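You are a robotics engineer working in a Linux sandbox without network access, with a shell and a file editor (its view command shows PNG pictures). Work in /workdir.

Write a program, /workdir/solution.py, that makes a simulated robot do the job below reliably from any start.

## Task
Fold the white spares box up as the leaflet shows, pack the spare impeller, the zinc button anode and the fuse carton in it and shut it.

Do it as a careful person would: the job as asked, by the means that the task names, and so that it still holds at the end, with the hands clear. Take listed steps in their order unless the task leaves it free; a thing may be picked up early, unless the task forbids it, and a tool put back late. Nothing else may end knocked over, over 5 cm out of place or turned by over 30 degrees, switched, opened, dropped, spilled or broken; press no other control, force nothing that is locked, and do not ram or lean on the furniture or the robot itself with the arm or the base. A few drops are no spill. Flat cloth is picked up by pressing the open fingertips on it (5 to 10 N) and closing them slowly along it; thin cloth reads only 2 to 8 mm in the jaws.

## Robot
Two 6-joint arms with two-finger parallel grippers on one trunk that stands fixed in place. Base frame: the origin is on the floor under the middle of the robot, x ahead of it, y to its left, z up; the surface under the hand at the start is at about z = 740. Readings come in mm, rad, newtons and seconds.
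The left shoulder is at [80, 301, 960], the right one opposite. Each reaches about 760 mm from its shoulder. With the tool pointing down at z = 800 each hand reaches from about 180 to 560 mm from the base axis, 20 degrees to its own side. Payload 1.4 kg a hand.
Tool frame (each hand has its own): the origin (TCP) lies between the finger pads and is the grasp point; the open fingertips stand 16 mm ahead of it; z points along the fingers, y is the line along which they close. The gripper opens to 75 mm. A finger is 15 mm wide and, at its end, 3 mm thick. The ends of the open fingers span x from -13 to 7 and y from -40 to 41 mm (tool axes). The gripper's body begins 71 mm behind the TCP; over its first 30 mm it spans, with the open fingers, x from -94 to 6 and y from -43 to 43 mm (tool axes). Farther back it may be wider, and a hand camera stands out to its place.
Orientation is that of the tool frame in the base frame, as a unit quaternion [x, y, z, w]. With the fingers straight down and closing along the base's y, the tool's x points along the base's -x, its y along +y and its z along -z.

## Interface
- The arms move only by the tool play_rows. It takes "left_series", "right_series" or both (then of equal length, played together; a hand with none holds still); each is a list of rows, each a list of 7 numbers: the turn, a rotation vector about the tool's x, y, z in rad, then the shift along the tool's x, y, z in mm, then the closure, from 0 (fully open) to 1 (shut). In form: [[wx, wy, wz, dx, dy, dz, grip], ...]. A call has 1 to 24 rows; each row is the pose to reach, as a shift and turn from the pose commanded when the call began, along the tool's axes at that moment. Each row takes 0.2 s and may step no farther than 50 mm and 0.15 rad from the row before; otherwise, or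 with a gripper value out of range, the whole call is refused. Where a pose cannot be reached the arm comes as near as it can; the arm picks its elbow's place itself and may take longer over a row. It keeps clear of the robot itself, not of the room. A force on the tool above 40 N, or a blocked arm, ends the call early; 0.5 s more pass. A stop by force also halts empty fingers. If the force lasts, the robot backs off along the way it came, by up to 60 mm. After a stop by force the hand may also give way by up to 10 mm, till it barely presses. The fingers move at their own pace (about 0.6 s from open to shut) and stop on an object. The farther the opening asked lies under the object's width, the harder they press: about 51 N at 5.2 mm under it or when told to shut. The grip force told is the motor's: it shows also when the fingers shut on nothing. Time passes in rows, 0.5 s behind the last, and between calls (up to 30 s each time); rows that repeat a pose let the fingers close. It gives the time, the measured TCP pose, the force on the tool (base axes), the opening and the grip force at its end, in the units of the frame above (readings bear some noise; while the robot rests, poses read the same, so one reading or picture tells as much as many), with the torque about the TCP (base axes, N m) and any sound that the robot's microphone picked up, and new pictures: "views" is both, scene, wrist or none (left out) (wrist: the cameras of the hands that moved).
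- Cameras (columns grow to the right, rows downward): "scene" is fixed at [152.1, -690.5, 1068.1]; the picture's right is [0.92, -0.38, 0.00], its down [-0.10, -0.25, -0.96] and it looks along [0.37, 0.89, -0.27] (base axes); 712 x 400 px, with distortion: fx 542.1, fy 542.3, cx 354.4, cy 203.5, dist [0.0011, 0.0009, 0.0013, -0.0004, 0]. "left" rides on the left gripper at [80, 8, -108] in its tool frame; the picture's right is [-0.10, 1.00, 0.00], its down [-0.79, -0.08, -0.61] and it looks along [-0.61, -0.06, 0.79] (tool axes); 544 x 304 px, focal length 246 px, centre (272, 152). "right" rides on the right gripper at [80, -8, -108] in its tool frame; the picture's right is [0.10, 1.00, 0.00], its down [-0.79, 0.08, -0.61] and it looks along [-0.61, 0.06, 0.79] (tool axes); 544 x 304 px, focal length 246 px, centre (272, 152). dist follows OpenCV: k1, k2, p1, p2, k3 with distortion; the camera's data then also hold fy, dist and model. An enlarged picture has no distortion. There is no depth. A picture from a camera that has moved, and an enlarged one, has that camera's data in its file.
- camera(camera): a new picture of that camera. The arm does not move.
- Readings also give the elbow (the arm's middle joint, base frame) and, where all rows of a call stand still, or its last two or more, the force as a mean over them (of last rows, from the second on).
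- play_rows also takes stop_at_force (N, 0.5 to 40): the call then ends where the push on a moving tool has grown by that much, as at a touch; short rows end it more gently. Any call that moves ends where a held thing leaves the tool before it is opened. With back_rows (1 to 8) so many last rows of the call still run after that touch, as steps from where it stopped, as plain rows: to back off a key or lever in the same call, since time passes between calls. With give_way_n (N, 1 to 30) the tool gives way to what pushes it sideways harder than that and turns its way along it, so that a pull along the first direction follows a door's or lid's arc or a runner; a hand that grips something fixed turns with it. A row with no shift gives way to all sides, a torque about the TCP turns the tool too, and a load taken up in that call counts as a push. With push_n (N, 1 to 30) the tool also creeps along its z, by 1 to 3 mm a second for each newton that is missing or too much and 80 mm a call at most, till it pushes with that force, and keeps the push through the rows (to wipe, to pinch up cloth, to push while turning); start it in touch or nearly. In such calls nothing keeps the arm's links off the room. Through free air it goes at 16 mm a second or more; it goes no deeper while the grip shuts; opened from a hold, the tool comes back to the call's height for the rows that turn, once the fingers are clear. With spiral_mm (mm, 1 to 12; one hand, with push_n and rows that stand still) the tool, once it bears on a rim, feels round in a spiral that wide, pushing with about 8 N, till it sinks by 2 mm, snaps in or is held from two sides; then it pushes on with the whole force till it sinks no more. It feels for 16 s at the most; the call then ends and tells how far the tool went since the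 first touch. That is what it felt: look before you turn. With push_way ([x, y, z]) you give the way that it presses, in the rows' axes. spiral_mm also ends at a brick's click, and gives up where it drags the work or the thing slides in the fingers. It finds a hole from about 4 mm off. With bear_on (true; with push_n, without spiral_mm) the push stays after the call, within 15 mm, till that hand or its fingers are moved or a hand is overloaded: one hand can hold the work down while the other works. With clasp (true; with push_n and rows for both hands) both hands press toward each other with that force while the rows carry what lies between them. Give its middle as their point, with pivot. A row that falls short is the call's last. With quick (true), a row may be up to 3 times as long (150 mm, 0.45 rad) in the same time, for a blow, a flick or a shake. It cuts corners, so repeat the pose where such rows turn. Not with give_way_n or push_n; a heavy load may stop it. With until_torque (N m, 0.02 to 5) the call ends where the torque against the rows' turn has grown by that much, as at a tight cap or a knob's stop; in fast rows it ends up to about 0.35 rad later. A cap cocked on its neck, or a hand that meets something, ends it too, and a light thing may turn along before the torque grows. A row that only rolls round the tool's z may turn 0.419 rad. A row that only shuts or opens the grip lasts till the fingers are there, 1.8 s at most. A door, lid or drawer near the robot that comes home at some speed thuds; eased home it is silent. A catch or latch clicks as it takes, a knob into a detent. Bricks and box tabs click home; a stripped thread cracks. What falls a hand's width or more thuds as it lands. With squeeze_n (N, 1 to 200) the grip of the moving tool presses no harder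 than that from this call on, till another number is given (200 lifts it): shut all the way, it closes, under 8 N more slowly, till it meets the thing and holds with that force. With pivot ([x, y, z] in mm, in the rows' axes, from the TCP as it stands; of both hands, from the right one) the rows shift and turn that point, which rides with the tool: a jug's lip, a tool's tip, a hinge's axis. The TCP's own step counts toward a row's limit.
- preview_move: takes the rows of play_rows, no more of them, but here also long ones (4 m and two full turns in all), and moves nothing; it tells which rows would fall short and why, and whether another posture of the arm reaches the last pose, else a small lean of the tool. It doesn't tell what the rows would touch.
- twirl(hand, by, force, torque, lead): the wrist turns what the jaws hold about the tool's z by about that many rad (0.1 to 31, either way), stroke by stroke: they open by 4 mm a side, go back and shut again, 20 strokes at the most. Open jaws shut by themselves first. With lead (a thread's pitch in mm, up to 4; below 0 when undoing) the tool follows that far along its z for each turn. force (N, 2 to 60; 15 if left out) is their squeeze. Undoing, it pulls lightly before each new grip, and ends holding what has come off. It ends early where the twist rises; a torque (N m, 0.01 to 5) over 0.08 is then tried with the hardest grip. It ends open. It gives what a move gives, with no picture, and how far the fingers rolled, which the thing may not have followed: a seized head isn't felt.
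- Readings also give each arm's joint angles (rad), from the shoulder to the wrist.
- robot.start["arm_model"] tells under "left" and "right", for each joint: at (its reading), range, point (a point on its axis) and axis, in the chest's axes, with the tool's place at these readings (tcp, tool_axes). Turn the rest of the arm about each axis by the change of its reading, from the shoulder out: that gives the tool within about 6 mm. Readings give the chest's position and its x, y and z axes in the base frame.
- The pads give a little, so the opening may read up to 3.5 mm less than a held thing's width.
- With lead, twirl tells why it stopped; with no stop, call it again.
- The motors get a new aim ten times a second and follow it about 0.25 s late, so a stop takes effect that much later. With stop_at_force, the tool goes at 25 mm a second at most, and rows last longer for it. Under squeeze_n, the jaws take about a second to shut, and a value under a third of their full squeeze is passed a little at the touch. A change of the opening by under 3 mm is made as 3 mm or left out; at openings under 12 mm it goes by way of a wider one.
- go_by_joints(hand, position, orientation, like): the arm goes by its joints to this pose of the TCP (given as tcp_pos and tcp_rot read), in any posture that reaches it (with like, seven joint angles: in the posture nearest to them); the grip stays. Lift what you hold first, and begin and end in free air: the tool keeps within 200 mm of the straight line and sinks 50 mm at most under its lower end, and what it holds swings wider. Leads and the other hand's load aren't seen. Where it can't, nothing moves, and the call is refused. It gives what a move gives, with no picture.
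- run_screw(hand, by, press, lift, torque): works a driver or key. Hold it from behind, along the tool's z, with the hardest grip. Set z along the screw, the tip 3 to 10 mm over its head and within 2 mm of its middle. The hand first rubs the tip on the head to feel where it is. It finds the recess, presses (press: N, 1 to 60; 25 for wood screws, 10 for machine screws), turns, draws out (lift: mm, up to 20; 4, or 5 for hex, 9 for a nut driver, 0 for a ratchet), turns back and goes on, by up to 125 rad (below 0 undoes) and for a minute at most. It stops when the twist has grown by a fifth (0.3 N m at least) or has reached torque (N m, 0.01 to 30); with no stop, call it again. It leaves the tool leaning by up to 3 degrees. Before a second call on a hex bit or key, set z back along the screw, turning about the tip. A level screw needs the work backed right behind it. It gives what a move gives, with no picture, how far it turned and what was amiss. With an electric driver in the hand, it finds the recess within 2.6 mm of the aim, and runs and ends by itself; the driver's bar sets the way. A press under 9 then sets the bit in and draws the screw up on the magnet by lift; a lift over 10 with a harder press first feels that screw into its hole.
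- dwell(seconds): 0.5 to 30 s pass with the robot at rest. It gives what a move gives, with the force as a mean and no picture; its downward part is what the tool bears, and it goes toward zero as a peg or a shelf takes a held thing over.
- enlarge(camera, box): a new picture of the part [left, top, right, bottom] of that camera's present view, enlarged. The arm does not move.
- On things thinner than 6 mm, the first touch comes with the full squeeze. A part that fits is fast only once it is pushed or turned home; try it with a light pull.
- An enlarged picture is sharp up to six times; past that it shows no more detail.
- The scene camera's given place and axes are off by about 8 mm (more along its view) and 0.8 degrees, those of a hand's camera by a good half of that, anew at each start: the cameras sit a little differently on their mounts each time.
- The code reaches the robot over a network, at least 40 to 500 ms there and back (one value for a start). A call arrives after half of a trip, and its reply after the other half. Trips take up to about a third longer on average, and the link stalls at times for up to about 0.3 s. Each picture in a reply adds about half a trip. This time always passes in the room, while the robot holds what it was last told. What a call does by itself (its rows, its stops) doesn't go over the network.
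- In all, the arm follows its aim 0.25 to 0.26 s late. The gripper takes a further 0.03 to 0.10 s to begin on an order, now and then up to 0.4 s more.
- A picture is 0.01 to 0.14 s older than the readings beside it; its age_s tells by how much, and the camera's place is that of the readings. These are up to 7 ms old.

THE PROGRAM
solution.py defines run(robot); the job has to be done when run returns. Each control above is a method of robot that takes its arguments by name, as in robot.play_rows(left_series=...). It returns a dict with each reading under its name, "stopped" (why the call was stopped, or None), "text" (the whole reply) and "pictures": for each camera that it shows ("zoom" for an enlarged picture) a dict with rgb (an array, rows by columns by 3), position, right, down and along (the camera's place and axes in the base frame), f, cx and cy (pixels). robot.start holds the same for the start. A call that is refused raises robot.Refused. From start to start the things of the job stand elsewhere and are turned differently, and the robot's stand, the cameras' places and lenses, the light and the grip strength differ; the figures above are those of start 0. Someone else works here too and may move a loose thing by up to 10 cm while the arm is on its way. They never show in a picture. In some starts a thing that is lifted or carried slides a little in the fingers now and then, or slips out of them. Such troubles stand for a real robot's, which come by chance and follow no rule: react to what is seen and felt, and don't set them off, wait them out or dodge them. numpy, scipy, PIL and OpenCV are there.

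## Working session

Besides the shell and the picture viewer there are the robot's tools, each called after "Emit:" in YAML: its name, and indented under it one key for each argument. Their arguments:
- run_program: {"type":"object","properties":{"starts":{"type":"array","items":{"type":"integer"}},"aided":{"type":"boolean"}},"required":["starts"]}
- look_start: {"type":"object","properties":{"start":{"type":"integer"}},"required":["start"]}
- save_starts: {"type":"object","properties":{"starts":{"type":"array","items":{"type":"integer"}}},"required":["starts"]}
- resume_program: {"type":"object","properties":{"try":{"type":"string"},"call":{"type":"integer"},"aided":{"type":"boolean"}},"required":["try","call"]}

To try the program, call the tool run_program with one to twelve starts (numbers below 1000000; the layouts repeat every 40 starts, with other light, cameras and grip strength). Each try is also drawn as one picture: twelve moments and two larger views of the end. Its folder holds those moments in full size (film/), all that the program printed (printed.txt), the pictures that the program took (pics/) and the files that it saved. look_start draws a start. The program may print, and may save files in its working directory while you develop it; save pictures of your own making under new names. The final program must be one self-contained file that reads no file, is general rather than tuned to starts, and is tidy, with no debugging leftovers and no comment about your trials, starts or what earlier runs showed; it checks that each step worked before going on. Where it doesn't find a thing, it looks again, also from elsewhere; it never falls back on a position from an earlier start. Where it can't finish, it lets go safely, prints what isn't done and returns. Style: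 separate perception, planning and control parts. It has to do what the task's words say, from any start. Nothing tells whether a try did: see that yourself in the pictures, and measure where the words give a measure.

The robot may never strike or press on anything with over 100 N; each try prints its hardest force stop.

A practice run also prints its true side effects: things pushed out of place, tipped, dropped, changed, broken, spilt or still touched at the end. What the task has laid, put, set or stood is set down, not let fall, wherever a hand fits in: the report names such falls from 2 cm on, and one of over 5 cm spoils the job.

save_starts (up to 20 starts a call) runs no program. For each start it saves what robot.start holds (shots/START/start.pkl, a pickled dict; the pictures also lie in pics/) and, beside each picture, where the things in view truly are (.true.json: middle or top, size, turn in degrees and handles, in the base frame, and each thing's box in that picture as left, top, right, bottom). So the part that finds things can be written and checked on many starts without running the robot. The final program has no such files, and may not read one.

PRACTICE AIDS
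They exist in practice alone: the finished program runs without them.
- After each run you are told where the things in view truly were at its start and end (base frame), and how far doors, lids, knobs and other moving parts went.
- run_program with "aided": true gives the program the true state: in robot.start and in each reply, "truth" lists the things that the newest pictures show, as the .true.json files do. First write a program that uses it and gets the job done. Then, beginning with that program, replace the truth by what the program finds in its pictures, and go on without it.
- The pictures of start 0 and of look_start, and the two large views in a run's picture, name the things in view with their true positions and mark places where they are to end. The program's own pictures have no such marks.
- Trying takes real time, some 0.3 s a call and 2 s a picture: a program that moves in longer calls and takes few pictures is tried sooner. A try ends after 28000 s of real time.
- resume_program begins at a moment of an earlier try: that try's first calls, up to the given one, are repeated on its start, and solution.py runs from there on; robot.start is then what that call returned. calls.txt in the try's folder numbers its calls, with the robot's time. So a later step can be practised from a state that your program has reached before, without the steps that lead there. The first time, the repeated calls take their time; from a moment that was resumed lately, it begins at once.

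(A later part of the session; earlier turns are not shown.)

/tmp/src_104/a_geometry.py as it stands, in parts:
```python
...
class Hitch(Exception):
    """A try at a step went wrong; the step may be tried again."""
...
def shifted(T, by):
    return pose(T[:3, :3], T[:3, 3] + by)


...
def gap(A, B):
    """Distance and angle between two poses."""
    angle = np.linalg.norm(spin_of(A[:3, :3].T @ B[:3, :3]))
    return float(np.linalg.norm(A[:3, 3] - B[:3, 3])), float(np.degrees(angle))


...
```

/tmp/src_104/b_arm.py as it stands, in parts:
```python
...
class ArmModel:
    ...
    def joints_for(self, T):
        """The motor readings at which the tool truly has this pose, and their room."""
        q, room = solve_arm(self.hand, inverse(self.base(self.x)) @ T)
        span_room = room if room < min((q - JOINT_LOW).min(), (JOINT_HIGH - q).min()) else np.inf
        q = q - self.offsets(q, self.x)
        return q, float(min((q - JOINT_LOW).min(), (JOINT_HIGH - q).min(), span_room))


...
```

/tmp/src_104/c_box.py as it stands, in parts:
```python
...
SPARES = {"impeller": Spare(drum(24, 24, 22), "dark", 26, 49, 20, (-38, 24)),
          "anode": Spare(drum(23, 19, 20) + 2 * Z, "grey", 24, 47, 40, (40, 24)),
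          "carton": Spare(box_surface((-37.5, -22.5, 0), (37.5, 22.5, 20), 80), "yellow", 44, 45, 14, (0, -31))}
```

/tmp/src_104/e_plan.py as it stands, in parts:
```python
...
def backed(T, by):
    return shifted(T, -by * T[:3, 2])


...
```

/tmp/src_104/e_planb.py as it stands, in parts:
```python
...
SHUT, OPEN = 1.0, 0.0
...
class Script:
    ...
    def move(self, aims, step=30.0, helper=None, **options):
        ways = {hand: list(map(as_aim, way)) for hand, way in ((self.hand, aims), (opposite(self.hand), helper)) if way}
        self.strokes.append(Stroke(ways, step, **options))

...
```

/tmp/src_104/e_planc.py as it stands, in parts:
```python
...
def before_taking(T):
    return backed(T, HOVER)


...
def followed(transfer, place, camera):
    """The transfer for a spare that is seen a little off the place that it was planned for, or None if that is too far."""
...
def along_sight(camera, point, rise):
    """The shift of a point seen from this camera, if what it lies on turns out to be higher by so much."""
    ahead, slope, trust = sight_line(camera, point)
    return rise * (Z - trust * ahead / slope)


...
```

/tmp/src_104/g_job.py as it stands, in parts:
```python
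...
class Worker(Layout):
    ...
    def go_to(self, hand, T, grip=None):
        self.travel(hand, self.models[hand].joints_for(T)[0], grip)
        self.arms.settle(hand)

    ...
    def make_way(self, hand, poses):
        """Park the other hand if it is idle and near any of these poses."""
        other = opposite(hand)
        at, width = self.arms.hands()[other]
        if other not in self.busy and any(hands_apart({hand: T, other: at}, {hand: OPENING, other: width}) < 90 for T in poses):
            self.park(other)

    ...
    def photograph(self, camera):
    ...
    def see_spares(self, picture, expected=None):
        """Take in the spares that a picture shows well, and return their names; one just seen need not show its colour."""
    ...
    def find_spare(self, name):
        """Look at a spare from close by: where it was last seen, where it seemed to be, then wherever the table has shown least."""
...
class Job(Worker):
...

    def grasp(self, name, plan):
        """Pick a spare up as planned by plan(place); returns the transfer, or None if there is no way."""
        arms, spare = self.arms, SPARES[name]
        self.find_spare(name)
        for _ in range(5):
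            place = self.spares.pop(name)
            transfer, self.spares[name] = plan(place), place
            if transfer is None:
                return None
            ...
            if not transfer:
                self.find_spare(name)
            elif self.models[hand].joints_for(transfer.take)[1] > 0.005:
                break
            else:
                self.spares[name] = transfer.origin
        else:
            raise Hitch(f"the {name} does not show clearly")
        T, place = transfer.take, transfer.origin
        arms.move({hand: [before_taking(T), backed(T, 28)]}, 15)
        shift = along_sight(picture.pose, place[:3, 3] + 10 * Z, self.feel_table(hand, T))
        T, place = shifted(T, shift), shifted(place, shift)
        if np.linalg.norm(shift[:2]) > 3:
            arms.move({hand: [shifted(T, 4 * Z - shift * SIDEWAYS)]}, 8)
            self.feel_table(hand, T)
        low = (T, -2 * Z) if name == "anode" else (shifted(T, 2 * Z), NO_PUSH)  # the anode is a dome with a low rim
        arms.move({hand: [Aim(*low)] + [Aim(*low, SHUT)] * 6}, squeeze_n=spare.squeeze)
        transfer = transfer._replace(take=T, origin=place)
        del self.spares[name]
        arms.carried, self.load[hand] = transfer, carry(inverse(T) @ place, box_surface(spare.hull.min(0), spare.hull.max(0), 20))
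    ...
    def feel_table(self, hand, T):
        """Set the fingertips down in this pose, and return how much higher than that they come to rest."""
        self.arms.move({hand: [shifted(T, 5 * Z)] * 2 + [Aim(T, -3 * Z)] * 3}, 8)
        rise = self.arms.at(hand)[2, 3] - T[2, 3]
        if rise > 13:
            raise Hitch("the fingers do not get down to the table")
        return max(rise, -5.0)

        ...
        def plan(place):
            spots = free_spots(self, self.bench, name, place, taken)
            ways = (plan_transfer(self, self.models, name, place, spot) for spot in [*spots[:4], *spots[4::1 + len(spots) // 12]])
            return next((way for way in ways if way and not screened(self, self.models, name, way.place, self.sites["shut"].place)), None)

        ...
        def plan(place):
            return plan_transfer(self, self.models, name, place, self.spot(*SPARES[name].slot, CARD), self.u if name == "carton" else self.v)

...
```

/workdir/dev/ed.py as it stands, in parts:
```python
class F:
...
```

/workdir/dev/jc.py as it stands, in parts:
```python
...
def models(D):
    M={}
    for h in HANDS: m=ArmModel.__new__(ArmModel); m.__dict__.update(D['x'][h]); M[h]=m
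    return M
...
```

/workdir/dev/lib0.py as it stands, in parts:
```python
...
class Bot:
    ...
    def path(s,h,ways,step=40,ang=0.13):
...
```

```bash
cd /workdir && sed -n 130,286p src/e_planc.py
```

```text
def drag(box, models, target, force=12.0):
    """Scripts in which both hands press on flat card and slide it toward the target (if they can), and where it should get to."""
    spots = {box.front_hand: (("front", 103), ("inner", 160), ("floor", 45), ("floor", -10)),
             box.lid_hand: (("lid", -205), ("back", -103), ("floor", -45), ("lid", -250))}
    flat = [name for name, P in panel_poses(box.place, box.angles).items() if P[2, 2] > 0.998]
    travel = np.linalg.norm(carry(target, BLANK_RIM[0]) - carry(box.place, BLANK_RIM[0]), axis=1).max()

    def find_way(hand, part, others):
        """The hand's poses along the way, if there are any."""
        options = itertools.product(range(4), (0, -55, 55), (0, 15, 28, 40), (0, 45, -45, 90, -90))
        for k, u, pitch, azimuth in sorted(options, key=lambda o: np.abs(o) @ (20, 0.2, 0.5, 0.1)):
            panel, v = spots[hand][k]
            point = carry(inverse(box.place), box.spot(u, v, CARD))
            points = np.array([carry(blend(box.place, target, s), point) for s in np.linspace(0, part, 4 + int(part * travel / 6))])
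            rot = pitched(azimuth_of(arm_base(hand) - points.mean(0)) + azimuth, pitch)
            way = [placed(rot, (6 * (pitch > 0), 0, 16), p) for p in points]
            if panel in flat and box.table.inset(points).min() > 15 and all(
                    slack(box, models[hand], way[i], 0, others and (others[i], 0), flat) > 0 for i in (0, -1, len(way) // 2)):
                return way
        return None

    def press(way):
        return [way[0], Aim(way[0], -force * Z)]

    def slide(way):
        return [Aim(B, force * (0.35 * unit(B[:3, 3] - A[:3, 3] + 1e-3 * Z) - Z)) for A, B in zip(way, way[1:])]

    def lift(way):
        return [Aim(way[-1], -force * Z)] * 2 + [way[-1], shifted(way[-1], 25 * Z)]

    for part in min(1.15, 230 / travel) * np.array([1, 0.6, 0.3]):
        first = find_way(box.front_hand, part, None)
        second = first and find_way(box.lid_hand, part, first)
        if second:
            scripts = Script(box.front_hand), Script(box.lid_hand), Script(box.lid_hand)
            for script, way in zip(scripts, (first, second)):
                script.reach(shifted(way[0], 12 * Z), SHUT, 15)
            scripts[1].move(press(second), 5, press(first))
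            scripts[1].move(slide(second), 9, slide(first), insist=SIDEWAYS)
            scripts[2].move(lift(second), 8, lift(first))
            return scripts, blend(box.place, target, 0.87 * part)
    return (), box.place


# ----- Carrying the spares ------------------------------------------------------

HOVER, LIFT = 65.0, 35.0
AIMED, HELD = -3.0, 1.0  # a spare's place along the tool's x; with its shade it looks a little farther off than it is
Transfer = collections.namedtuple("Transfer", "name hand take put origin place")


def grasp_pose(at, azimuth, pitch, x):
    """The fingers on either side of a spare that stands at this point, just clear of what it stands on."""
    T = placed(pitched(azimuth, pitch), (x, 0, 8), at + 12 * Z)
    return shifted(T, (at[2] + 1 - carry(T, FINGER)[:, 2].min()) * Z)


def before_taking(T):
    return backed(T, HOVER)


def before_putting(T):
    return shifted(T, HOVER * Z)


def easiest_grasp(box, model, at, pitch, x, azimuths, width, above):
    """Of these (azimuth, cost) for a hand at a spare, the best that has room, as (cost, azimuth); or None."""
    rated = []
    for azimuth, cost in azimuths:
        T = grasp_pose(at, azimuth, pitch, x)
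        room = min(slack(box, model, A, width, touching=["floor"]) for A in (T, above(T)))
        if room > 0:
            rated.append((cost - 2.5 * min(room, 6) - 0.5 * min(room, 24), azimuth))
    return min(rated, default=None)


def any_way(hand, at):
    return [(azimuth_of(arm_base(hand) - at) + a, 0.1 * abs(a)) for a in (0, 25, -25, 50, -50, 75, -75, 100, -100)]


def lined_up(yaw, skews):
    return [(yaw + flip + a, abs(a)) for flip in (0, 180) for a in skews]


def ways_to_take(box, models, name, place):
    """Each (hand, pitch, cost, azimuth) with which a spare can be picked up."""
    for hand, pitch in itertools.product(HANDS, (0, 10, 20, 30, 41, 50, -12, -20, -28, -34, -40)):
        azimuths = lined_up(yaw_of(place), (0, 12, -12, 24, -24)) if name == "carton" else any_way(hand, place[:3, 3])
        if take := easiest_grasp(box, models[hand], place[:3, 3], pitch, AIMED, azimuths, OPENING, before_taking):
            yield hand, pitch, *take


def plan_transfer(box, models, name, place, target, along=None):
    """The easiest way to carry a spare to a point, with the hand's camera along a given line if need be; or None."""
    found = []
    for hand, pitch, cost, azimuth in ways_to_take(box, models, name, place):
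        azimuths = any_way(hand, target) if along is None else lined_up(azimuth_of(along), [0] if name == "carton" else (0, 20, -20))
        if put := easiest_grasp(box, models[hand], target, pitch, HELD, azimuths, SPARES[name].width + 10, before_putting):
            poses = grasp_pose(place[:3, 3], azimuth, pitch, AIMED), grasp_pose(target, put[1], pitch, HELD), place, pose(turn(Z, put[1]), target)
            found.append((max(0.5 * pitch, -2 * pitch) + cost + put[0], Transfer(name, hand, *poses)))
    return min(found, key=lambda f: f[0])[1] if found else None


def screened(box, models, name, place, box_place):
    """Whether the box, if it stood open for packing in or near this place, would be what keeps the hands from a spare."""
    def within_reach(at):
        future = copy.copy(box)
        future.angles, future.spares, future.packed = box.sites["shut"].first_angles, {}, set()
        future.set_place(at)
        return any(ways_to_take(future, models, name, place))

    nearer = unit((place - box_place)[:3, 3] * SIDEWAYS)
    return not within_reach(shifted(box_place, 15 * nearer)) and within_reach(shifted(box_place, -1000 * nearer))


def sight_line(camera, point):
    """The level direction from a camera to a point of the table, how steeply it looks down (tangent),
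    and how well it can judge the distance: 0 at a grazing angle, 1 from above."""
    ray = point - camera[:3, 3]
    slope = -ray[2] / np.linalg.norm(ray[:2])
    return unit(ray * SIDEWAYS), slope, np.clip(3 * (slope - 0.35), 0, 1)


def followed(transfer, place, camera):
    """The transfer for a spare that is seen a little off the place that it was planned for, or None if that is too far."""
    shift, twist = place[:3, 3] - transfer.origin[:3, 3], wrap(2 * (yaw_of(place) - yaw_of(transfer.origin))) / 2
    ahead, _, trust = sight_line(camera, place[:3, 3])
    sure = shift - (1 - trust) * (shift @ ahead) * ahead
    if np.linalg.norm(sure) > 15 or np.linalg.norm(shift) > 35 or abs(twist) > 20 - 10 * trust:
        return None
    motion = shifted(about(transfer.origin[:3, 3], turn(Z, trust * twist)), sure)
    return transfer._replace(take=motion @ transfer.take, origin=motion @ transfer.origin)


def along_sight(camera, point, rise):
    """The shift of a point seen from this camera, if what it lies on turns out to be higher by so much."""
    ahead, slope, trust = sight_line(camera, point)
    return rise * (Z - trust * ahead / slope)


def free_spots(box, bench, name, place, taken):
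    """Bare points of the table, out of the way of the taken points and in easy reach, the handiest first."""
    radius, bare = SPARES[name].radius, (bench.share("table") > 0.5) | on_blank(carry(inverse(bench.blank), bench.points), 12)
    for other, at in {**box.spares, name: place}.items():
        bare |= spare_distance(other, at, bench.points.reshape(-1, 3)).reshape(bare.shape) < 25
    bare = cv2.blur(bare.astype(np.float32), (2 * int(radius / bench.CELL) + 3,) * 2) > 0.85
    points = bench.points[::4, ::4][bare[::4, ::4]]
    points = points[(box.table.inset(points) > radius + 10) & (leaflet_distance(box.leaflet, points) > radius + 25)]
    room = cdist(points[:, :2], taken[:, :2]).min(1) - radius - 25
    for at in box.spares.values():
        room = np.minimum(room, np.linalg.norm(points - at[:3, 3], axis=1) - radius - 85)
    reach = np.min([np.linalg.norm(points - arm_base(hand) * (1, 1, 0) - TABLE * Z, axis=1) for hand in HANDS], 0)
    cost = (np.maximum(np.abs(reach - 380) - 80, 0) + 0.2 * np.linalg.norm(points - place[:3, 3], axis=1)
            - np.minimum(room, 40) - np.minimum(box.table.inset(points) - radius, 50))
    return points[room > 0][np.argsort(cost[room > 0])]
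```

```bash
cd /workdir && cat src/e_plan.py
```

```text
# =============================================================================
# Planning
# =============================================================================

BEAM = (np.array([-100.0, -440.0, 795.0]), np.array([165.0, 440.0, 860.0]))
SHOULDER = 80.0  # the radius of a ball that holds an arm's first joints
PARK = {hand: np.array([SIDE[hand] * 0.9, 0.0, 1.6, 1.4, 0.0, 0.0]) for hand in HANDS}


def make_finger():
    points = []
    for z in (16, 12, 8, 3, -3, -10, -17, -24, -32, -40, -48, -58):
        far = np.interp(-z, [-16, 0, 21, 32, 41, 47], [-6, -19, -40, -56, -75, -95])
        thick = np.interp(-z, [-16, 10, 50], [3, 6, 22.5])
        points += [(x, y, z) for x in np.linspace(far, 6.5, int((6.5 - far) / 9) + 2) for y in (0, thick)]
    return np.array(points)


FINGER = make_finger()
PALM_PARTS = [box_surface((-95, -44, -100), (7, 44, -60), 14), box_surface((-76, -32, -190), (-12, 32, -100), 22),
              box_surface((66, -21, -129), (94, 21, -101), 14), box_surface((-12, -8, -135), (66, 8, -115), 16)]
PALM = np.vstack(PALM_PARTS)


def hand_points(width):
    """Points on the fingers and on the rest of the hand, in the tool's axes."""
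    finger = FINGER + (0, width / 2, 0)
    return np.vstack([finger, finger * (1, -1, 1)]), PALM


# Balls that fill the arm: (link, distance along it, distance off it on the outside of the bend, radius).
ARM_BALLS = np.array([(0, 87, 0, 50), (0, 140, 0, 45), (0, 200, 0, 45), (0, 263, 0, 60), (1, 60, 20, 40), (1, 105, 26, 36), (1, 150, 26, 36),
                      (1, 200, 16, 42), (1, 254, 0, 51), (2, 35, -6, 41), (2, 75, 7, 38), (2, 72, 40, 36), (2, 72, 66, 37)])


def arm_balls(hand, T):
    """Centres and radii of the balls that fill the arm behind the hand."""
    q = solve_arm(hand, T)[0]
    joints, link = arm_chain(hand, q)[0], ARM_BALLS[:, 0]
    along = np.diff(joints, axis=0) / np.array([[UPPER_ARM], [FOREARM], [WRIST]])
    off = np.cross(along, (-np.sin(q[0]), np.cos(q[0]), 0))
    return joints[link] + ARM_BALLS[:, 1:2] * along[link] + ARM_BALLS[:, 2:3] * off[link], ARM_BALLS[:, 3]


def robot_hulls(hands, camera):
    """Point sets whose hulls cover what a camera can see of the robot."""
    ball = box_surface((-1, -1, -1), (1, 1, 1), 1)
    ball /= np.linalg.norm(ball, axis=1)[:, None]
    hulls = [box_surface(*BEAM, 40)]
    for hand, (T, width) in hands.items():
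        finger = FINGER + (0, width / 2, 0)
        parts = [part * (1, side, 1) for side in (1, -1) for part in (finger[finger[:, 2] >= -10], finger[finger[:, 2] <= -10])]
        parts.append(box_surface((-95, -width / 2 - 27, -80), (4, width / 2 + 27, -52), 14))
        hulls += [carry(T, part) for part in parts + PALM_PARTS[:1 if hand == camera else 4]]
        if hand != camera:
            balls = [arm_base(hand) - 100 * Z + 60 * ball] + [centre + (radius + 8) * ball for centre, radius in zip(*arm_balls(hand, T))]
            hulls += [np.vstack(pair) for pair in zip(balls, balls[1:])]
    return hulls


def hands_apart(poses, widths):
    """The least distance between the two arms."""
    clouds = []
    for hand in HANDS:
        points = carry(poses[hand], np.vstack(hand_points(widths[hand]))[::3])
        centres, radii = arm_balls(hand, poses[hand])
        clouds.append((np.vstack([points, centres]), np.r_[np.zeros(len(points)), radii]))
    (a, ra), (b, rb) = clouds
    return float((cdist(a, b) - ra[:, None] - rb).min())


MARGIN = {"beam": 24.0, "table": 10.0, "leaflet": 18.0, "spares": 10.0, "arm": 40.0}


def spare_distance(name, place, points):
    points, hull = carry(inverse(place), points), SPARES[name].hull
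    if name == "carton":
        return box_distance(points, hull.min(0), hull.max(0))
    return np.maximum(np.linalg.norm(points[:, :2], axis=1) - SPARES[name].radius, points[:, 2] - hull[:, 2].max())


def placed(rot, tool_point, at):
    return pose(rot, at - rot @ np.asarray(tool_point, float))


def backed(T, by):
    return shifted(T, -by * T[:3, 2])


def ends(sign):
    return "+" if sign > 0 else "-"


class Layout:
    """Where the box and the things around it are, and the poses that follow from that."""

    def __init__(self, place):
        self.angles, self.leaflet, self.table = dict.fromkeys(CREASES, 0.0), None, None
        self.spares, self.load, self.locked = {}, dict.fromkeys(HANDS, np.zeros((0, 3))), ()
        self.otherwise = {}  # the other angles that the creases worked since the last look may have
        self.packed = set()
        self.set_place(place)

    def set_place(self, place):
        """u points away from the robot across the box, v from the lid to the front wall."""
        self.spares.update({name: place @ inverse(self.place) @ self.spares[name] for name in self.packed})
        self.place, self.far = place, int(np.sign(place[0, 0]))
        self.u, self.v = self.far * place[:3, 0], -place[:3, 1]
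        self.front_hand, self.lid_hand = HANDS if self.v[1] > 0 else HANDS[::-1]

    def spot(self, u, v, z):
        return self.place[:3, 3] + u * self.u + v * self.v + z * Z

    def tilt(self, camera, lean_u=0.0, lean_v=0.0):
        """A tool pointing down with its camera to that side, its top then leant along u and v."""
        return turn(np.cross(Z, self.v), lean_v) @ turn(np.cross(Z, self.u), lean_u) @ axes(-Z, camera)

    def panel(self, name, **changes):
        return panel_poses(self.place, {**self.angles, **changes})[name]

    def loose(self):
        """The creases that have been bent and are not locked."""
        return [name for name in CREASES if abs(self.angles[name]) > 3 and name not in self.locked]

    def panels(self):
        """Each panel's pose, and how far from there it may truly be."""
        hulls, sway = box_hulls(self.place, self.angles), np.zeros(len(PANELS))
        for name, doubt in {**dict.fromkeys(self.loose(), 2), **dict.fromkeys(self.otherwise, 7)}.items():
            bent = box_hulls(self.place, {**self.angles, name: self.angles[name] + doubt})
            sway = np.hypot(sway, [np.linalg.norm(a - b, axis=1).max() for a, b in zip(hulls, bent)])
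        return {name: (P, far) for (name, P), far in zip(panel_poses(self.place, self.angles).items(), sway)}

    def clearances(self, hand, T, width, panels, other=None):
        """How far an arm keeps from each obstacle, beyond the margin that it needs."""
        points = carry(T, np.vstack([*hand_points(width), self.load[hand]]))
        centres, radii = arm_balls(hand, T)
        shoulder = np.r_[np.linalg.norm(points - arm_base(hand), axis=1) - SHOULDER, np.full(len(radii), np.inf)]
        points, radii = np.vstack([points, centres]), np.r_[np.zeros(len(points)), radii]
        found = {"beam": np.minimum(box_distance(points, *BEAM), shoulder), "table": points[:, 2] - TABLE}
        if self.leaflet is not None:
            found["leaflet"] = leaflet_distance(self.leaflet, points)
        if self.spares:
            found["spares"] = np.min([spare_distance(name, place, points) for name, place in self.spares.items()], 0)
        found.update({name: panel_distance(name, P, points) - sway for name, (P, sway) in panels.items()})
        out = {name: float((d - radii).min()) - MARGIN.get(name, 10.0) for name, d in found.items()}
        if other is not None:
            out["arm"] = hands_apart({hand: T, opposite(hand): other[0]}, {hand: width, opposite(hand): other[1]}) - MARGIN["arm"]
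        return out

    def route(self, model, start, goal, width, other):
        """Joint angles to pass through from start to goal, as clear of everything as the two ends allow."""
        panels = self.panels()
        tools = [model.tool(q) for q in (start, goal)]
        at_ends = [self.clearances(model.hand, T, width, panels, other) for T in tools]
        known = {}

        def leg(a, b):
            key = a.tobytes() + b.tobytes()
            if key not in known:
                worst = 0.0
                for q in np.linspace(a, b, 3 + int(np.abs(b - a).max() / 0.07))[1:]:
                    T = model.tool(q)
                    away = [0.15 * gap(T, end)[0] for end in tools]
                    for name, c in self.clearances(model.hand, T, width, panels, other).items():
                        worst = min(worst, c - min(0.0, *(e[name] + d - 2 for e, d in zip(at_ends, away))))
                known[key] = worst
            return known[key]

        def stops(T):
            poses = [backed(T, 50), shifted(T, 60 * Z), shifted(backed(T, 40), 60 * Z), shifted(T, 120 * Z)]
            return [[]] + [[q] for q, room in map(model.joints_for, poses) if room > 0]

        def cost(way):
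            return sum(np.abs(b - a).max() + 0.2 for a, b in zip(way, way[1:]))

        chance = np.random.default_rng(0)
        middles = [np.clip((start + goal) / 2 + chance.normal([0, -0.25, -0.1, 0, 0, 0], 0.3), JOINT_LOW + 0.05, JOINT_HIGH - 0.05)
                   for _ in range(12)]
        ways = [[start, *a, *m, *b, goal] for a in stops(tools[0]) for b in stops(tools[1])
                for m in [[]] + [[q] for q in middles + [PARK[model.hand]]]]
        best, best_score = None, -np.inf
        for way in sorted(ways, key=cost):
            score = 0.0
            for a, b in zip(way, way[1:]):
                score = min(score, leg(a, b)) if score > best_score else score
            if score > best_score:
                best, best_score = way, score
            if best_score >= 0:
                break
        return best[1:]

    def level_way(self, model, start, goal, width, other):
        """Poses at the height of the start and straight toward the goal, as far as they have room."""
        panels, end = self.panels(), shifted(goal, (start[2, 3] - goal[2, 3]) * Z)

        def has_room(T):
            return model.joints_for(T)[1] > 0.02 and min(self.clearances(model.hand, T, width, panels, other).values()) > 8

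        poses = (blend(start, end, s) for s in np.linspace(0, 1, 2 + int(gap(start, end)[0] / 29))[1:])
        return list(itertools.takewhile(has_room, poses))

    def blank_views(self, model, seed):
        """Joint angles, varied in every joint, from which the hand's camera looks at the flat blank."""
        chance, other = np.random.default_rng(seed), opposite(model.hand)
        parked = forward(other, PARK[other]), OPENING
        for _ in range(6000):
            at = carry(self.place, chance.uniform((-90, -170, 70), (70, 270, 160)))
            azimuth = azimuth_of(at - arm_base(model.hand))
            pitch, lean, roll = chance.uniform((-50, -35, -100), (20, 35, 100))
            T = pose(turn(Z, azimuth) @ turn(Y, pitch) @ turn(X, lean) @ turn(Z, roll) @ DOWN, at)
            camera = T @ model.mount
            if camera[2, 2] > -0.6 or camera[2, 3] < TABLE + 150:
                continue
            x, y, _ = carry(inverse(self.place), camera[:3, 3] + camera[:3, 2] * (TABLE - camera[2, 3]) / camera[2, 2])
            q, room = model.joints_for(T)
            if abs(x) < 90 and -110 < y < 240 and room > 0.12:
                if min(self.clearances(model.hand, T, OPENING, {}, parked).values()) > 35:
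                    yield q

    def viewpoint(self, model, target, panels, other, distance, pitch, azimuth, lean, aside=0.0, past_beam=12.0):
        """Joint angles at which the hand's camera has the target in view, if the arm has room there."""
        rot = turn(Z, azimuth_of(arm_base(model.hand) - target) + azimuth) @ turn(Y, pitch) @ turn(X, lean) @ axes(-Z, X)
        T = placed(rot, carry(model.mount, distance * unit((aside, -0.15, 1))), target)
        q, room = model.joints_for(T)
        off_trunk = T[0, 3] > 110 or abs(T[1, 3]) > 330
        if room > 0.05 and off_trunk and box_distance(np.linspace((T @ model.mount)[:3, 3], target, 30), *BEAM).min() > past_beam:
            room = self.clearances(model.hand, T, OPENING, panels, other)
            if min(room.values()) > 8 and room["arm"] > 18:
                return q
        return None

    def plain_view(self, model, target, distance, other):
        """The steepest and plainest viewpoint, or None."""
        options = sorted(itertools.product((-40, -25, -10, 5, 20), (0, 30, -30, 60, -60, 90, -90), (0, 18, -18)),
                         key=lambda o: abs(o[0] + 28) + 0.4 * abs(o[1]) + abs(o[2]))
        panels = self.panels()
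        views = (self.viewpoint(model, target, panels, other, distance, *option, past_beam=past) for past in (35, 12) for option in options)
        return next((q for q in views if q is not None), None)

    def open_table(self):
        """Points all over the part of the table where a spare could be picked up."""
        points = np.array([(x, y, TABLE) for x in range(-100, 741, 50) for y in range(-900, 901, 50) if np.hypot(x - 60, abs(y) - 300) < 690])
        off_card = np.min([panel_distance(name, P, points) for name, P in panel_poses(self.place, self.angles).items()], 0) > 10
        return points[off_card & (self.table.inset(points) > -10) & (leaflet_distance(self.leaflet, points) > 15)]

    def blind(self, picture):
        """The pixels where the table cannot show, the box and the spares aside."""
        return picture.hidden | picture.covered([leaflet_hull(self.leaflet)], 3) | (1 - picture.covered([self.table.hull], 0))

    def behind_spares(self, picture):
        return picture.covered([carry(at, SPARES[name].hull) for name, at in self.spares.items()], 8)

    def box_view(self, model, hands, subject, pictures):
        """Joint angles from which the hand's camera would add most to what these pictures tell of the box."""
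        hand, hulls = model.hand, dict(zip(PANELS, box_hulls(self.place, self.angles)))
        doubt = Doubt(BoxShape(self.place, self.angles), subject, self.loose(), pictures)
        middle, chance, views = hulls["floor"].mean(0) + 15 * Z, np.random.default_rng(len(pictures)), []
        aim, panels = np.vstack([hulls[name] for name in subject or PANELS]).mean(0) - middle, self.panels()
        for k in range(3000):
            q = self.viewpoint(model, middle + chance.uniform(0, 0.7) * aim, panels, hands[opposite(hand)],
                               *chance.uniform((200, -45, -110, -30, -0.4), (290 + k / 30, 20, 110, 30, 0.4)))
            if q is not None and all(p.camera != hand or np.abs(p.joints - q).max() > 0.4 for p in pictures):
                views.append(q)
            if len(views) == 45:
                break

        def rating(q):
            picture = copy.copy(model.lens)
            picture.pose = model.tool(q) @ model.camera_mount()
            picture.hidden = picture.covered(robot_hulls({**hands, hand: (model.tool(q), OPENING)}, hand), 4)
            picture.blind = self.blind(picture) | self.behind_spares(picture)
            return np.square(doubt.left(picture)).sum()

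        return min(views, key=rating, default=None)
```

```bash
cd /workdir && cat > /tmp/edA.py <<'EOF'
import sys; sys.path.insert(0,'dev')
from ed import F
f=F('src/g_job.py')
a=open('src/g_job.py').read()
i=a.index('    def grasp(self, name, plan):'); j=a.index('        T, place = transfer.take, transfer.origin')
new='''    def line_up(self, name, plan):
        """Open a hand over a spare as planned by plan(place). Returns the transfer, or None if there is no way,
        and the pose of the hand's camera, or None if the spare is known to be there but does not show."""
        lies_still = False
        self.find_spare(name)
        for _ in range(5):
            place = self.spares.pop(name)
            transfer, self.spares[name] = plan(place), place
            if transfer is None:
                return None, None
            hand = transfer.hand
            self.make_way(hand, [transfer.take, transfer.put, shifted(transfer.put, 150 * Z)])
            self.go_to(hand, before_taking(transfer.take), OPEN)
            picture = self.photograph(hand)
            shows = name in self.see_spares(picture, name)
            if lies_still and not shows:
                return transfer, None
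            transfer = shows and followed(transfer, self.spares[name], picture.pose)
            if not transfer:
                lies_still = gap(self.find_spare(name), place)[0] < 6
            elif self.models[hand].joints_for(transfer.take)[1] > 0.005:
                return transfer, picture.pose
            else:
                self.spares[name] = transfer.origin
        raise Hitch(f"the {name} does not show clearly")

    def grasp(self, name, plan):
        """Pick a spare up as planned by plan(place); returns the transfer, or None if there is no way."""
        arms, spare = self.arms, SPARES[name]
        transfer, camera = self.line_up(name, plan)
        if transfer is None:
            return None
'''
a=a[:i]+new+a[j:]
a=a.replace('''        T, place = transfer.take, transfer.origin
        arms.move({hand: [before_taking(T), backed(T, 28)]}, 15)
        shift = along_sight(picture.pose, place[:3, 3] + 10 * Z, self.feel_table(hand, T))
''','''        hand, T, place = transfer.hand, transfer.take, transfer.origin
        arms.move({hand: [before_taking(T), backed(T, 28)]}, 15)
        rise = self.feel_table(hand, T)
        shift = rise * Z if camera is None else along_sight(camera, place[:3, 3] + 10 * Z, rise)
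''')
open('src/g_job.py','w').write(a)
EOF
python3 /tmp/edA.py && ./b.sh && cat dev/h.py && cat dev/drop.py && cat /tmp/oc.py && cat /tmp/mk.py
```

```text
# ---------------- development harness ----------------
import pickle, os, sys, time, types, traceback, gzip
np.set_printoptions(precision=1, suppress=True, linewidth=220)
MID = None; TRIES = 2; RESUME = None; UNTIL = None; TRUST = False
_LOG = open('log.txt', 'w')
def log(*a): print(*a, file=_LOG, flush=True)
_m = types.ModuleType('sol'); sys.modules['sol'] = _m
def _export():
    for k, v in list(globals().items()):
        if isinstance(v, type) and not v.__module__.startswith(('scipy', 'numpy')): v.__module__ = 'sol'; setattr(_m, k, v)
CENTRES={'':('floor',(0,0)),'right back ear':('back ear+',(123,102.6)),'left back ear':('back ear-',(-123,102.6)),'right lid wing':('wing+',(112.3,204.6)),'left lid wing':('wing-',(-112.3,204.6)),'back wall':('back',(0,103.2)),'right side':('side+',(123.1,0)),'left side':('side-',(-123.1,0)),'lid':('lid',(0,201.3)),'inner wall':('inner',(0,-162.5)),'wall top':('top',(0,-133.1)),'front wall':('front',(0,-103.2)),'lid flap':('flap',(0,294.7)),'right front ear':('front ear+',(123,-102.5)),'left front ear':('front ear-',(-123,-102.5))}
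ITEMS={'spare impeller':'impeller','zinc button anode':'anode','fuse carton':'carton'}
def short(k): return k.replace(' ear','E').replace('front','f').replace('back','b').replace('side','s').replace('wing','w').replace('inner','in')
def _felt(self, hand):
    """The force that the fingertip exerts, from how far the soft joints have given way."""
    give = self.told[hand] - self.trim[hand] - self.joints(hand)
    spring = tip_jacobian(hand, self.joints(hand)).T / STIFFNESS[:, None]
    return np.linalg.lstsq(spring / DRAG[:, None], give / DRAG, rcond=None)[0]

Arms.felt=_felt
class Truth:
    def __init__(s): s.B=None; s.ang=dict.fromkeys(CREASES,0.0); s.W=np.eye(4); s.items={}; s.fresh=set(); s.tilt=0
    def update(s,L):
        T={t['name'].replace('white spares box','').strip():t for t in L}
        for k,n in ITEMS.items():
            if k in T: s.items[n]=(T[k]['centre'],T[k].get('yaw',0),T[k].get('tilt',0))
        if '' in T:
            s.tilt=T[''].get('tilt',0)
            s.B=on_table(*T['']['centre'][:2],T['']['yaw'])
        fresh={CENTRES[k][0] for k,t in T.items() if 'now' in t and k in CENTRES}
        for k,t in T.items():
            if 'now' in t and k in CENTRES: s.ang[CENTRES[k][0]]=t['now']
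        s.fresh|=fresh
        seen=[(CENTRES[k],t['centre']) for k,t in T.items() if k in CENTRES]
        if len(seen)>2 and s.B is not None:
            free=[n for n in('back','lid','side+','side-','front','top') if n not in fresh]
            x0=np.r_[s.B[:2,3],yaw_of(s.B),[s.ang[n] for n in free]]
            def f(x):
                P=panel_poses(on_table(*x[:3]),{**s.ang,**dict(zip(free,x[3:]))})
                return np.r_[np.concatenate([carry(P[n],[*c,1.5])-q for (n,c),q in seen]),0.05*(x-x0)]
            s.B=on_table(*least_squares(f,x0).x[:3])
class Counted:
    def __init__(s,robot,calls=0): s.inner=robot; s.calls=calls; s.start=robot.start; s.Refused=robot.Refused; s.truth=Truth()
    def __getattr__(s,n):
        f=getattr(s.inner,n)
        def g(**k):
            s.calls+=1; r=f(**k)
            if n=='camera' and r.get('truth'): s.truth.update(r['truth'])
            for l in r.get('text','').split('\n'):
                if l and not re.match(r' *(clock|left_|right_|chest|left joints|right joints|stops so far)',l) and n not in('camera','enlarge'): log('   TEXT',s.calls,l.replace('hand out of reach, approached as far as the arm can','OOR').replace('the arm would meet','meets').replace('(the readings are from after the stop); the commanded pose is now the measured one','')[:170])
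            return r
        return g
def pl(T): return f"({T[0,3]:.0f},{T[1,3]:.0f},{yaw_of(T):.1f})"
def angs(a,keys=None): return ' '.join(f"{short(k)}={v:.0f}" for k,v in a.items() if (abs(v)>2.5 if keys is None else k in keys))
def wrap_method(cls,name):
    def deco(f):
        old=getattr(cls,name); setattr(cls,name,lambda self,*a,**k:f(old,self,*a,**k)); return f
    return deco
LOOKS=[]
_locate_box=locate_box
def locate_box(pictures,place,angles,before,loose):
    st=_locate_box(pictures,place,angles,before,loose); LOOKS.append((list(pictures),place,dict(angles),dict(before),st)); return st
@wrap_method(Job,'set_down')
def _sd(old,j,T,place):
    if LOOKS and len(LOOKS[-1][0])==1: f=LOOKS[-1][4]; log('  glance',j.arms.robot.calls,f"mis {f.misfit():.2f}",np.array(gap(f.shape.place,j.place)))
    old(j,T,place)
def slim(p):
    q=copy.copy(p); q.classes=None; return q
@wrap_method(Worker,'look')
def _look(old,j,hands,subject=(),doubt=1.0):
    r=j.arms.robot; t=r.truth; t.fresh=set(); LOOKS.clear(); t0=time.process_time()
    try: old(j,hands,subject,doubt)
    finally:
        if LOOKS:
            pics,place,angles,bef,fit=LOOKS[-1]; st=fit.shape; s=f"  look {r.calls} {hands[0][0]}{len(pics)} {pl(st.place)} mis {fit.misfit():.2f} d{Doubt(st,subject,j.loose(),pics).left().max():.1f} {angs(st.angles,subject)} [{time.process_time()-t0:.0f}s]"
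            if t.B is not None:
                D=inverse(t.W@t.B)@st.place; s+=f" err({D[0,3]:.1f},{D[1,3]:.1f},{yaw_of(D):.1f}) "+' '.join(f"{short(k)}:{st.angles[k]:.0f}/{t.ang[k]:.0f}" for k in CREASES if k in t.fresh and(abs(st.angles[k]-t.ang[k])>3.5 or k in subject))+(f' tilt{t.tilt}' if t.tilt else '')
            log(s)
            with gzip.open(f'look{r.calls:04d}.pkl.gz','wb',compresslevel=1) as f: pickle.dump(dict(pics=[slim(p) for p in pics],pal=j.palettes,place=place,angles=angles,before=bef,state=(st.place,st.angles),B=None if t.B is None else t.W@t.B,ang=dict(t.ang),fresh=set(t.fresh)),f)
    if TRUST and t.B is not None: j.set_place(t.W@t.B); j.angles.update({k:t.ang[k] for k in t.fresh})
@wrap_method(Worker,'see_spares')
def _see(old,j,p,*x):
    f=old(j,p,*x); t=j.arms.robot.truth
    with gzip.open(f'spare{j.arms.robot.calls:04d}.pkl.gz','wb',compresslevel=1) as g: pickle.dump(dict(pic=slim(p),pal=j.palettes,place=j.place,angles=dict(j.angles),packed=set(j.packed),found=f,spares=dict(j.spares),true={n:(carry(t.W,v[0]),v[1],v[2]) for n,v in t.items.items()}),g)
    log('  spares',j.arms.robot.calls,p.camera[0],*[f"{n}{pl(j.spares[n])}"+(f" err{(j.spares[n][:3,3]-carry(t.W,t.items[n][0]))[:2]}" if n in t.items else '') for n in f]); return f
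@wrap_method(Worker,'perform')
def _perform(old,j,script):
    c=j.arms.robot.calls
    try: old(j,script)
    finally: log('  script',getattr(script,'name',''),f"{c}-{j.arms.robot.calls}",f"w{j.arms.width(script.hand):.1f}")
_sinit=Script.__init__
def _named(self,*a,**k): _sinit(self,*a,**k); self.name=sys._getframe(1).f_code.co_name
Script.__init__=_named
_print=print
def print(*a,**k):
    _print(*a,**k)
    if not k: _print('  PRINT',*a,file=_LOG,flush=True)
@wrap_method(Arms,'ease')
def _ease(old,a,h):
    f=np.array(a.reply[h+'_wrist_force']); old(a,h); log('   hold reads',f,'->',np.array(a.reply[h+'_wrist_force']),'push',a.push[h])
@wrap_method(Job,'grasp')
def _grasp(old,j,name,plan):
    tr=old(j,name,plan); log('  grasp',name,j.arms.robot.calls,tr and (tr.hand,pl(tr.take),round(np.degrees(np.arccos(-tr.take[2,2]))),'->',pl(tr.put),round(j.arms.width(tr.hand),1))); return tr
@wrap_method(Job,'calibrate')
def _cal(old,j,hand,count):
    c=j.arms.robot.calls; p=old(j,hand,count); t=j.arms.robot.truth
    if t.B is not None: t.W=j.place@inverse(t.B)
    log('  calibrate',hand,f"{c}-{j.arms.robot.calls}",pl(j.place),'true',t.B is not None and pl(t.B),'misfit',round(j.calibration.solve(1),2),'tips',j.calibration.fingertips.get(hand) is not None); return p
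SENT=[]; PEEK=[]; SPLIT=[0]
def peek(a,tag=''):
    r=a.robot; t=r.truth; t.fresh=set()
    for c in PEEK[0]: r.camera(camera=c)
    log('    peek',r.calls,tag,pl(t.W@t.B),' '.join(f"{short(k)}={t.ang[k]:.1f}" for k in PEEK[1] if k in t.fresh),f'tilt{t.tilt}' if t.tilt else '',*[f"{h[0]}:d{(a.at(h)-a.goal(h))[:3,3].round().astype(int)} r{np.degrees(spin_of((inverse(a.goal(h))@a.at(h))[:3,:3])).round().astype(int)} f{a.felt(h).round().astype(int)} w{a.width(h):.1f} g{a.reply[h+'_gripper_force']:.0f}" for h in PEEK[2]])
@wrap_method(Arms,'move')
def _move(old,a,ways,*x,**k):
    if PEEK and SPLIT[0] and len(ways)==1:
        (h,w),=ways.items()
        for i in range(0,len(w),SPLIT[0]): old(a,{h:w[i:i+SPLIT[0]]},*x,**k); peek(a)
        return
    old(a,ways,*x,**k)
    if PEEK: peek(a)
@wrap_method(Arms,'send')
def _send(old,a,orders,o):
    try: return old(a,orders,o)
    finally: SENT.append((a.robot.calls,{h:(a.at(h),a.goal(h),a.felt(h),a.width(h),a.push[h],np.array(a.reply[h+'_wrist_force'])) for h in HANDS},list(orders)))
def checkpoint(j,k):
    r=j.arms.robot; reply=j.arms.reply; j.arms.robot=None; j.arms.reply={k:v for k,v in reply.items() if k not in('pictures','truth')}
    try:
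        with gzip.open(f'stage{k:02d}.pkl.gz','wb',compresslevel=1) as f: pickle.dump((j,r.calls,r.truth),f)
    finally: j.arms.robot=r; j.arms.reply=reply
def run(robot):
    _export(); first=0
    if RESUME:
        opts=[(f,pickle.load(gzip.open(f))) for f in ['/workdir/runs/%s/stage%02d.pkl.gz'%x for x in RESUME]]
        name,(job,calls,truth)=min(opts,key=lambda o:abs(o[1][0].arms.reply['clock']-robot.start['clock'])+100*np.abs(np.array(o[1][0].arms.reply['left_joint angles'])-robot.start['left_joint angles']).sum())
        log('resumed',name); job.__dict__.setdefault('packed',set()); job.__dict__.setdefault('glimpses',{})
        pass; job.arms.robot=Counted(robot,calls); job.arms.robot.truth=truth; job.arms.reply=robot.start; job.__dict__.setdefault('locked',()); job.arms.__dict__.setdefault('carried',None); first=int(name.split('stage')[1][:2])+1
        for pal in job.palettes.values():
            if not hasattr(pal,'patch'): pal.patch=job.place[:3,3]+[(x,y,0) for x in range(-60,451,12) for y in range(-400,401,12)]
        if isinstance(job.site,tuple): job.site=job.site[0]
        if MID:
            for h in HANDS: job.arms.take_up(h); job.arms.grip[h]=closure(job.arms.width(h)); job.arms.anchor(h)
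            job.held,job.busy,job.seen=None,set(),False; MID(job)
        keep=job.angles; job.angles=dict.fromkeys(CREASES,0.0); job.sites=plan_sites(job,job.models); job.angles=keep
        log('  sites',' | '.join(f"{n} {pl(s.place)}={s.score:.0f}" for n,s in job.sites.items()))
    else: job=Job(Arms(Counted(robot)))
    r=job.arms.robot; what='start'
    try:
        for k,(what,action) in enumerate(job.stages()):
            if k<first: continue
            if UNTIL is not None and k>UNTIL: break
            log(f"STAGE {k} {what} call {r.calls} clock {job.arms.reply['clock']:.0f} {time.strftime('%H:%M:%S')}"); job.persist(action,TRIES)
            if k==0: log('  leaflet',pl(job.leaflet),'table',yaw_of(job.table.place),job.table.low,job.table.high,' | '.join(f"{n} {pl(s.place)}={s.score:.0f}" for n,s in job.sites.items()))
            checkpoint(job,k); log('  saved',k,r.calls)
        else: print('ALL DONE',r.calls); log('ALL DONE',angs(job.angles),'TRUE',angs(r.truth.ang))
        if UNTIL is None: job.withdraw()
    except Exception as e:
        print('FAILED',what,r.calls,repr(e)[:200]); log('FAILED',what,traceback.format_exc()[-900:])
    pickle.dump(SENT,open('sent.pkl','wb'))
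@wrap_method(Job,'feel_table')
def _feel(old,j,h,T):
    r=old(j,h,T); log('   felt table',j.arms.robot.calls,(j.arms.at(h)-T)[:3,3],j.arms.felt(h)); return r
RESUME=[('103_start417',15),('103_start433',15)]; TRIES=4; UNTIL=0
DROPS=[('anode',(10,-110,75)),('impeller',(-20,-170,115)),('carton',(0,0,65))]
def shot(j,tag):
    r=j.arms.robot; t=r.truth
    for k,(d,tgt) in enumerate(((250,j.spot(0,0,0)),(300,j.spot(0,-110,20)))):
        h=j.view(tgt,d)
        if not h: log('no view'); continue
        p=j.photograph(h)
        with gzip.open(f'drop_{tag}_{k}.pkl.gz','wb',compresslevel=1) as g: pickle.dump(dict(pic=slim(p),pal=j.palettes,place=j.place,angles=dict(j.angles),true={n:(carry(t.W,v[0]),v[1],v[2]) for n,v in t.items.items()},ang=dict(t.ang),B=t.W@t.B),g)
        cv2.imwrite(f'drop_{tag}_{k}.png',p.rgb[:,:,::-1])
    B=t.W@t.B
    log('shot',tag,angs(t.ang,('back','lid','flap','back ear+','back ear-','wing+','wing-')),*[f"{n} uvz {np.array([(carry(t.W,v[0])-B[:3,3])@e for e in (j.u,j.v,Z)])} tilt {v[2]}" for n,v in t.items.items()])
def MID(j):
    j.bring('shut'); j.let_go()
    for k,(name,(u,v,z)) in enumerate(DROPS):
        tr=j.grasp(name,lambda place:plan_transfer(j,j.models,name,place,j.spot(*SPARES[name].slot,CARD),j.u if name=='carton' else j.v))
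        h=tr.hand; T=shifted(tr.put,j.spot(u,v,z)-j.spot(*SPARES[name].slot,0))
        j.go_to(h,T); j.arms.move({h:[Aim(T,grip=0.0)]*5}); j.leave_spare(on_table(*j.spot(u,v,0)[:2],0)); j.arms.move({h:[shifted(T,40*Z)]})
        shot(j,f'{k}{name}')
import sys; sys.path.insert(0,'/workdir/dev')
from lib import *
def spot(picture, masked, name, flat, dbg=False):
    corners = np.vstack([carry(P, [(*c, 0) for c in PANELS[n][3]]) for n, P in flat.items()])
    low, high = corners.min(0) - 20, corners.max(0) + 20
    points = np.stack(np.meshgrid(np.arange(low[0], high[0], 2), np.arange(low[1], high[1], 2), [TABLE + CARD], indexing="ij"), -1)[:, :, 0]
    inside = np.min([panel_distance(n, P, points.reshape(-1, 3)) for n, P in flat.items()], 0).reshape(points.shape[:2]) < 3
    pixels = picture.project(points + 20 * Z)[0]
    seen = picture.shows(points + 20 * Z) & (sample(masked, pixels) == 0)
    level = sample(log_colour(picture.rgb)[..., 2], pixels)
    radius = np.hypot(*np.meshgrid(*[np.arange(-18, 19) * 2.0] * 2))
    def mean(image, inner, outer):
        kernel = ((radius >= inner) & (radius <= outer)).astype(np.float32)
        return cv2.filter2D(image.astype(np.float32), -1, kernel / kernel.sum(), borderType=cv2.BORDER_CONSTANT)
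    hole,body,around=mean(level,0,4),mean(level,11,17),mean(level*seen,29,36)/np.maximum(mean(seen,29,36),0.01)
    rough=np.sqrt(np.maximum(mean(level**2,11,17)-body**2,0))
    ok=(mean(inside,0,18)>0.99)&(mean(seen,0,20)>0.95)&(mean(seen,29,36)>0.5)
    cl={k:sample(v.astype(np.float32),pixels) for k,v in picture.classes.items()}
    F=dict(hole=body-hole,con=around-body,rough=rough,grey=mean(cl['grey'],11,17),dark=mean(closed(cl['dark'],9),0,20),dark2=mean(cl['dark']*seen,29,36),yel=mean(cl['yellow'],0,30),neu=mean(cl['neutral'],0,17))
    score={'anode':F['hole']-2*rough+np.minimum(F['con'],0.2)-(1-F['neu']),'impeller':F['dark']-F['dark2']+0.2*F['con'],'carton':2.5*F['yel']}[name]
    score=np.where(ok,score,-9); i=np.unravel_index(score.argmax(),score.shape)
    return score[i],points[i],{k:round(float(v[i]),2) for k,v in F.items()}
D=pickle.load(open('/tmp/oncard.pkl','rb')); R={n:([],[]) for n in SPARES}
for o in D:
    p=o['pic']; p.classes=o['pal'].classes(p); flat={n:P for n,P in panel_poses(o['place'],o['angles']).items() if P[2,2]>0.998 and P[2,3]<TABLE+5}
    for n in SPARES:
        others=[carry(on_table(*v[0][:2],v[1]),SPARES[m].hull) for m,v in o['true'].items() if m!=n]
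        s,at,F=spot(p,p.hidden|p.covered(others,3),n,flat)
        e=np.linalg.norm(at[:2]-o['true'][n][0][:2]) if n in o['true'] else 999
        R[n][int(e>12)].append((round(float(s),2),round(float(e),1),o['run'],o['call'],F))
for n,(hit,miss) in R.items():
    print(n,'hits',len(hit),'scores',np.percentile([h[0] for h in hit],[0,10,25,50,100]),'err',np.percentile([h[1] for h in hit],[50,90,100]),'present but missed',sum(m[1]<999 for m in miss))
    for h in sorted(hit,key=lambda h:h[0])[:2]: print('   low',h)
    for m in sorted(miss,key=lambda m:-m[0])[:4]: print('   false',m)
import sys; sys.path.insert(0,'/workdir/dev')
from lib import *
import re
out=[]
for d in sorted(glob.glob('/workdir/runs/103_start*')+glob.glob('/workdir/runs/098_start*')):
    run=os.path.basename(d)
    if not os.path.exists(d+'/stage18.pkl.gz'): continue
    calls={k:stage(run,k) for k in (15,16,17,18)}
    for f in sorted(glob.glob(d+'/look*.pkl.gz')):
        c=int(f[-11:-7]); k=next((k for k in (16,17,18) if calls[k][1]==c),None)
        if k is None and (c>calls[15][1] or c%4): continue
        R=rec(f); p=R['pics'][0]; t=calls[k][2] if k else None
        true={n:(carry(t.W,t.items[n][0]),t.items[n][1]) for n in list(SPARES)[:k-15]} if k else {}
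        out.append(dict(run=run,call=c,pic=p,pal=R['pal'][p.camera],place=R['state'][0],angles=R['state'][1],true=true,B=R['B']))
pickle.dump(out,open('/tmp/oncard.pkl','wb')); print(len(out),sum(bool(o['true']) for o in out))
```

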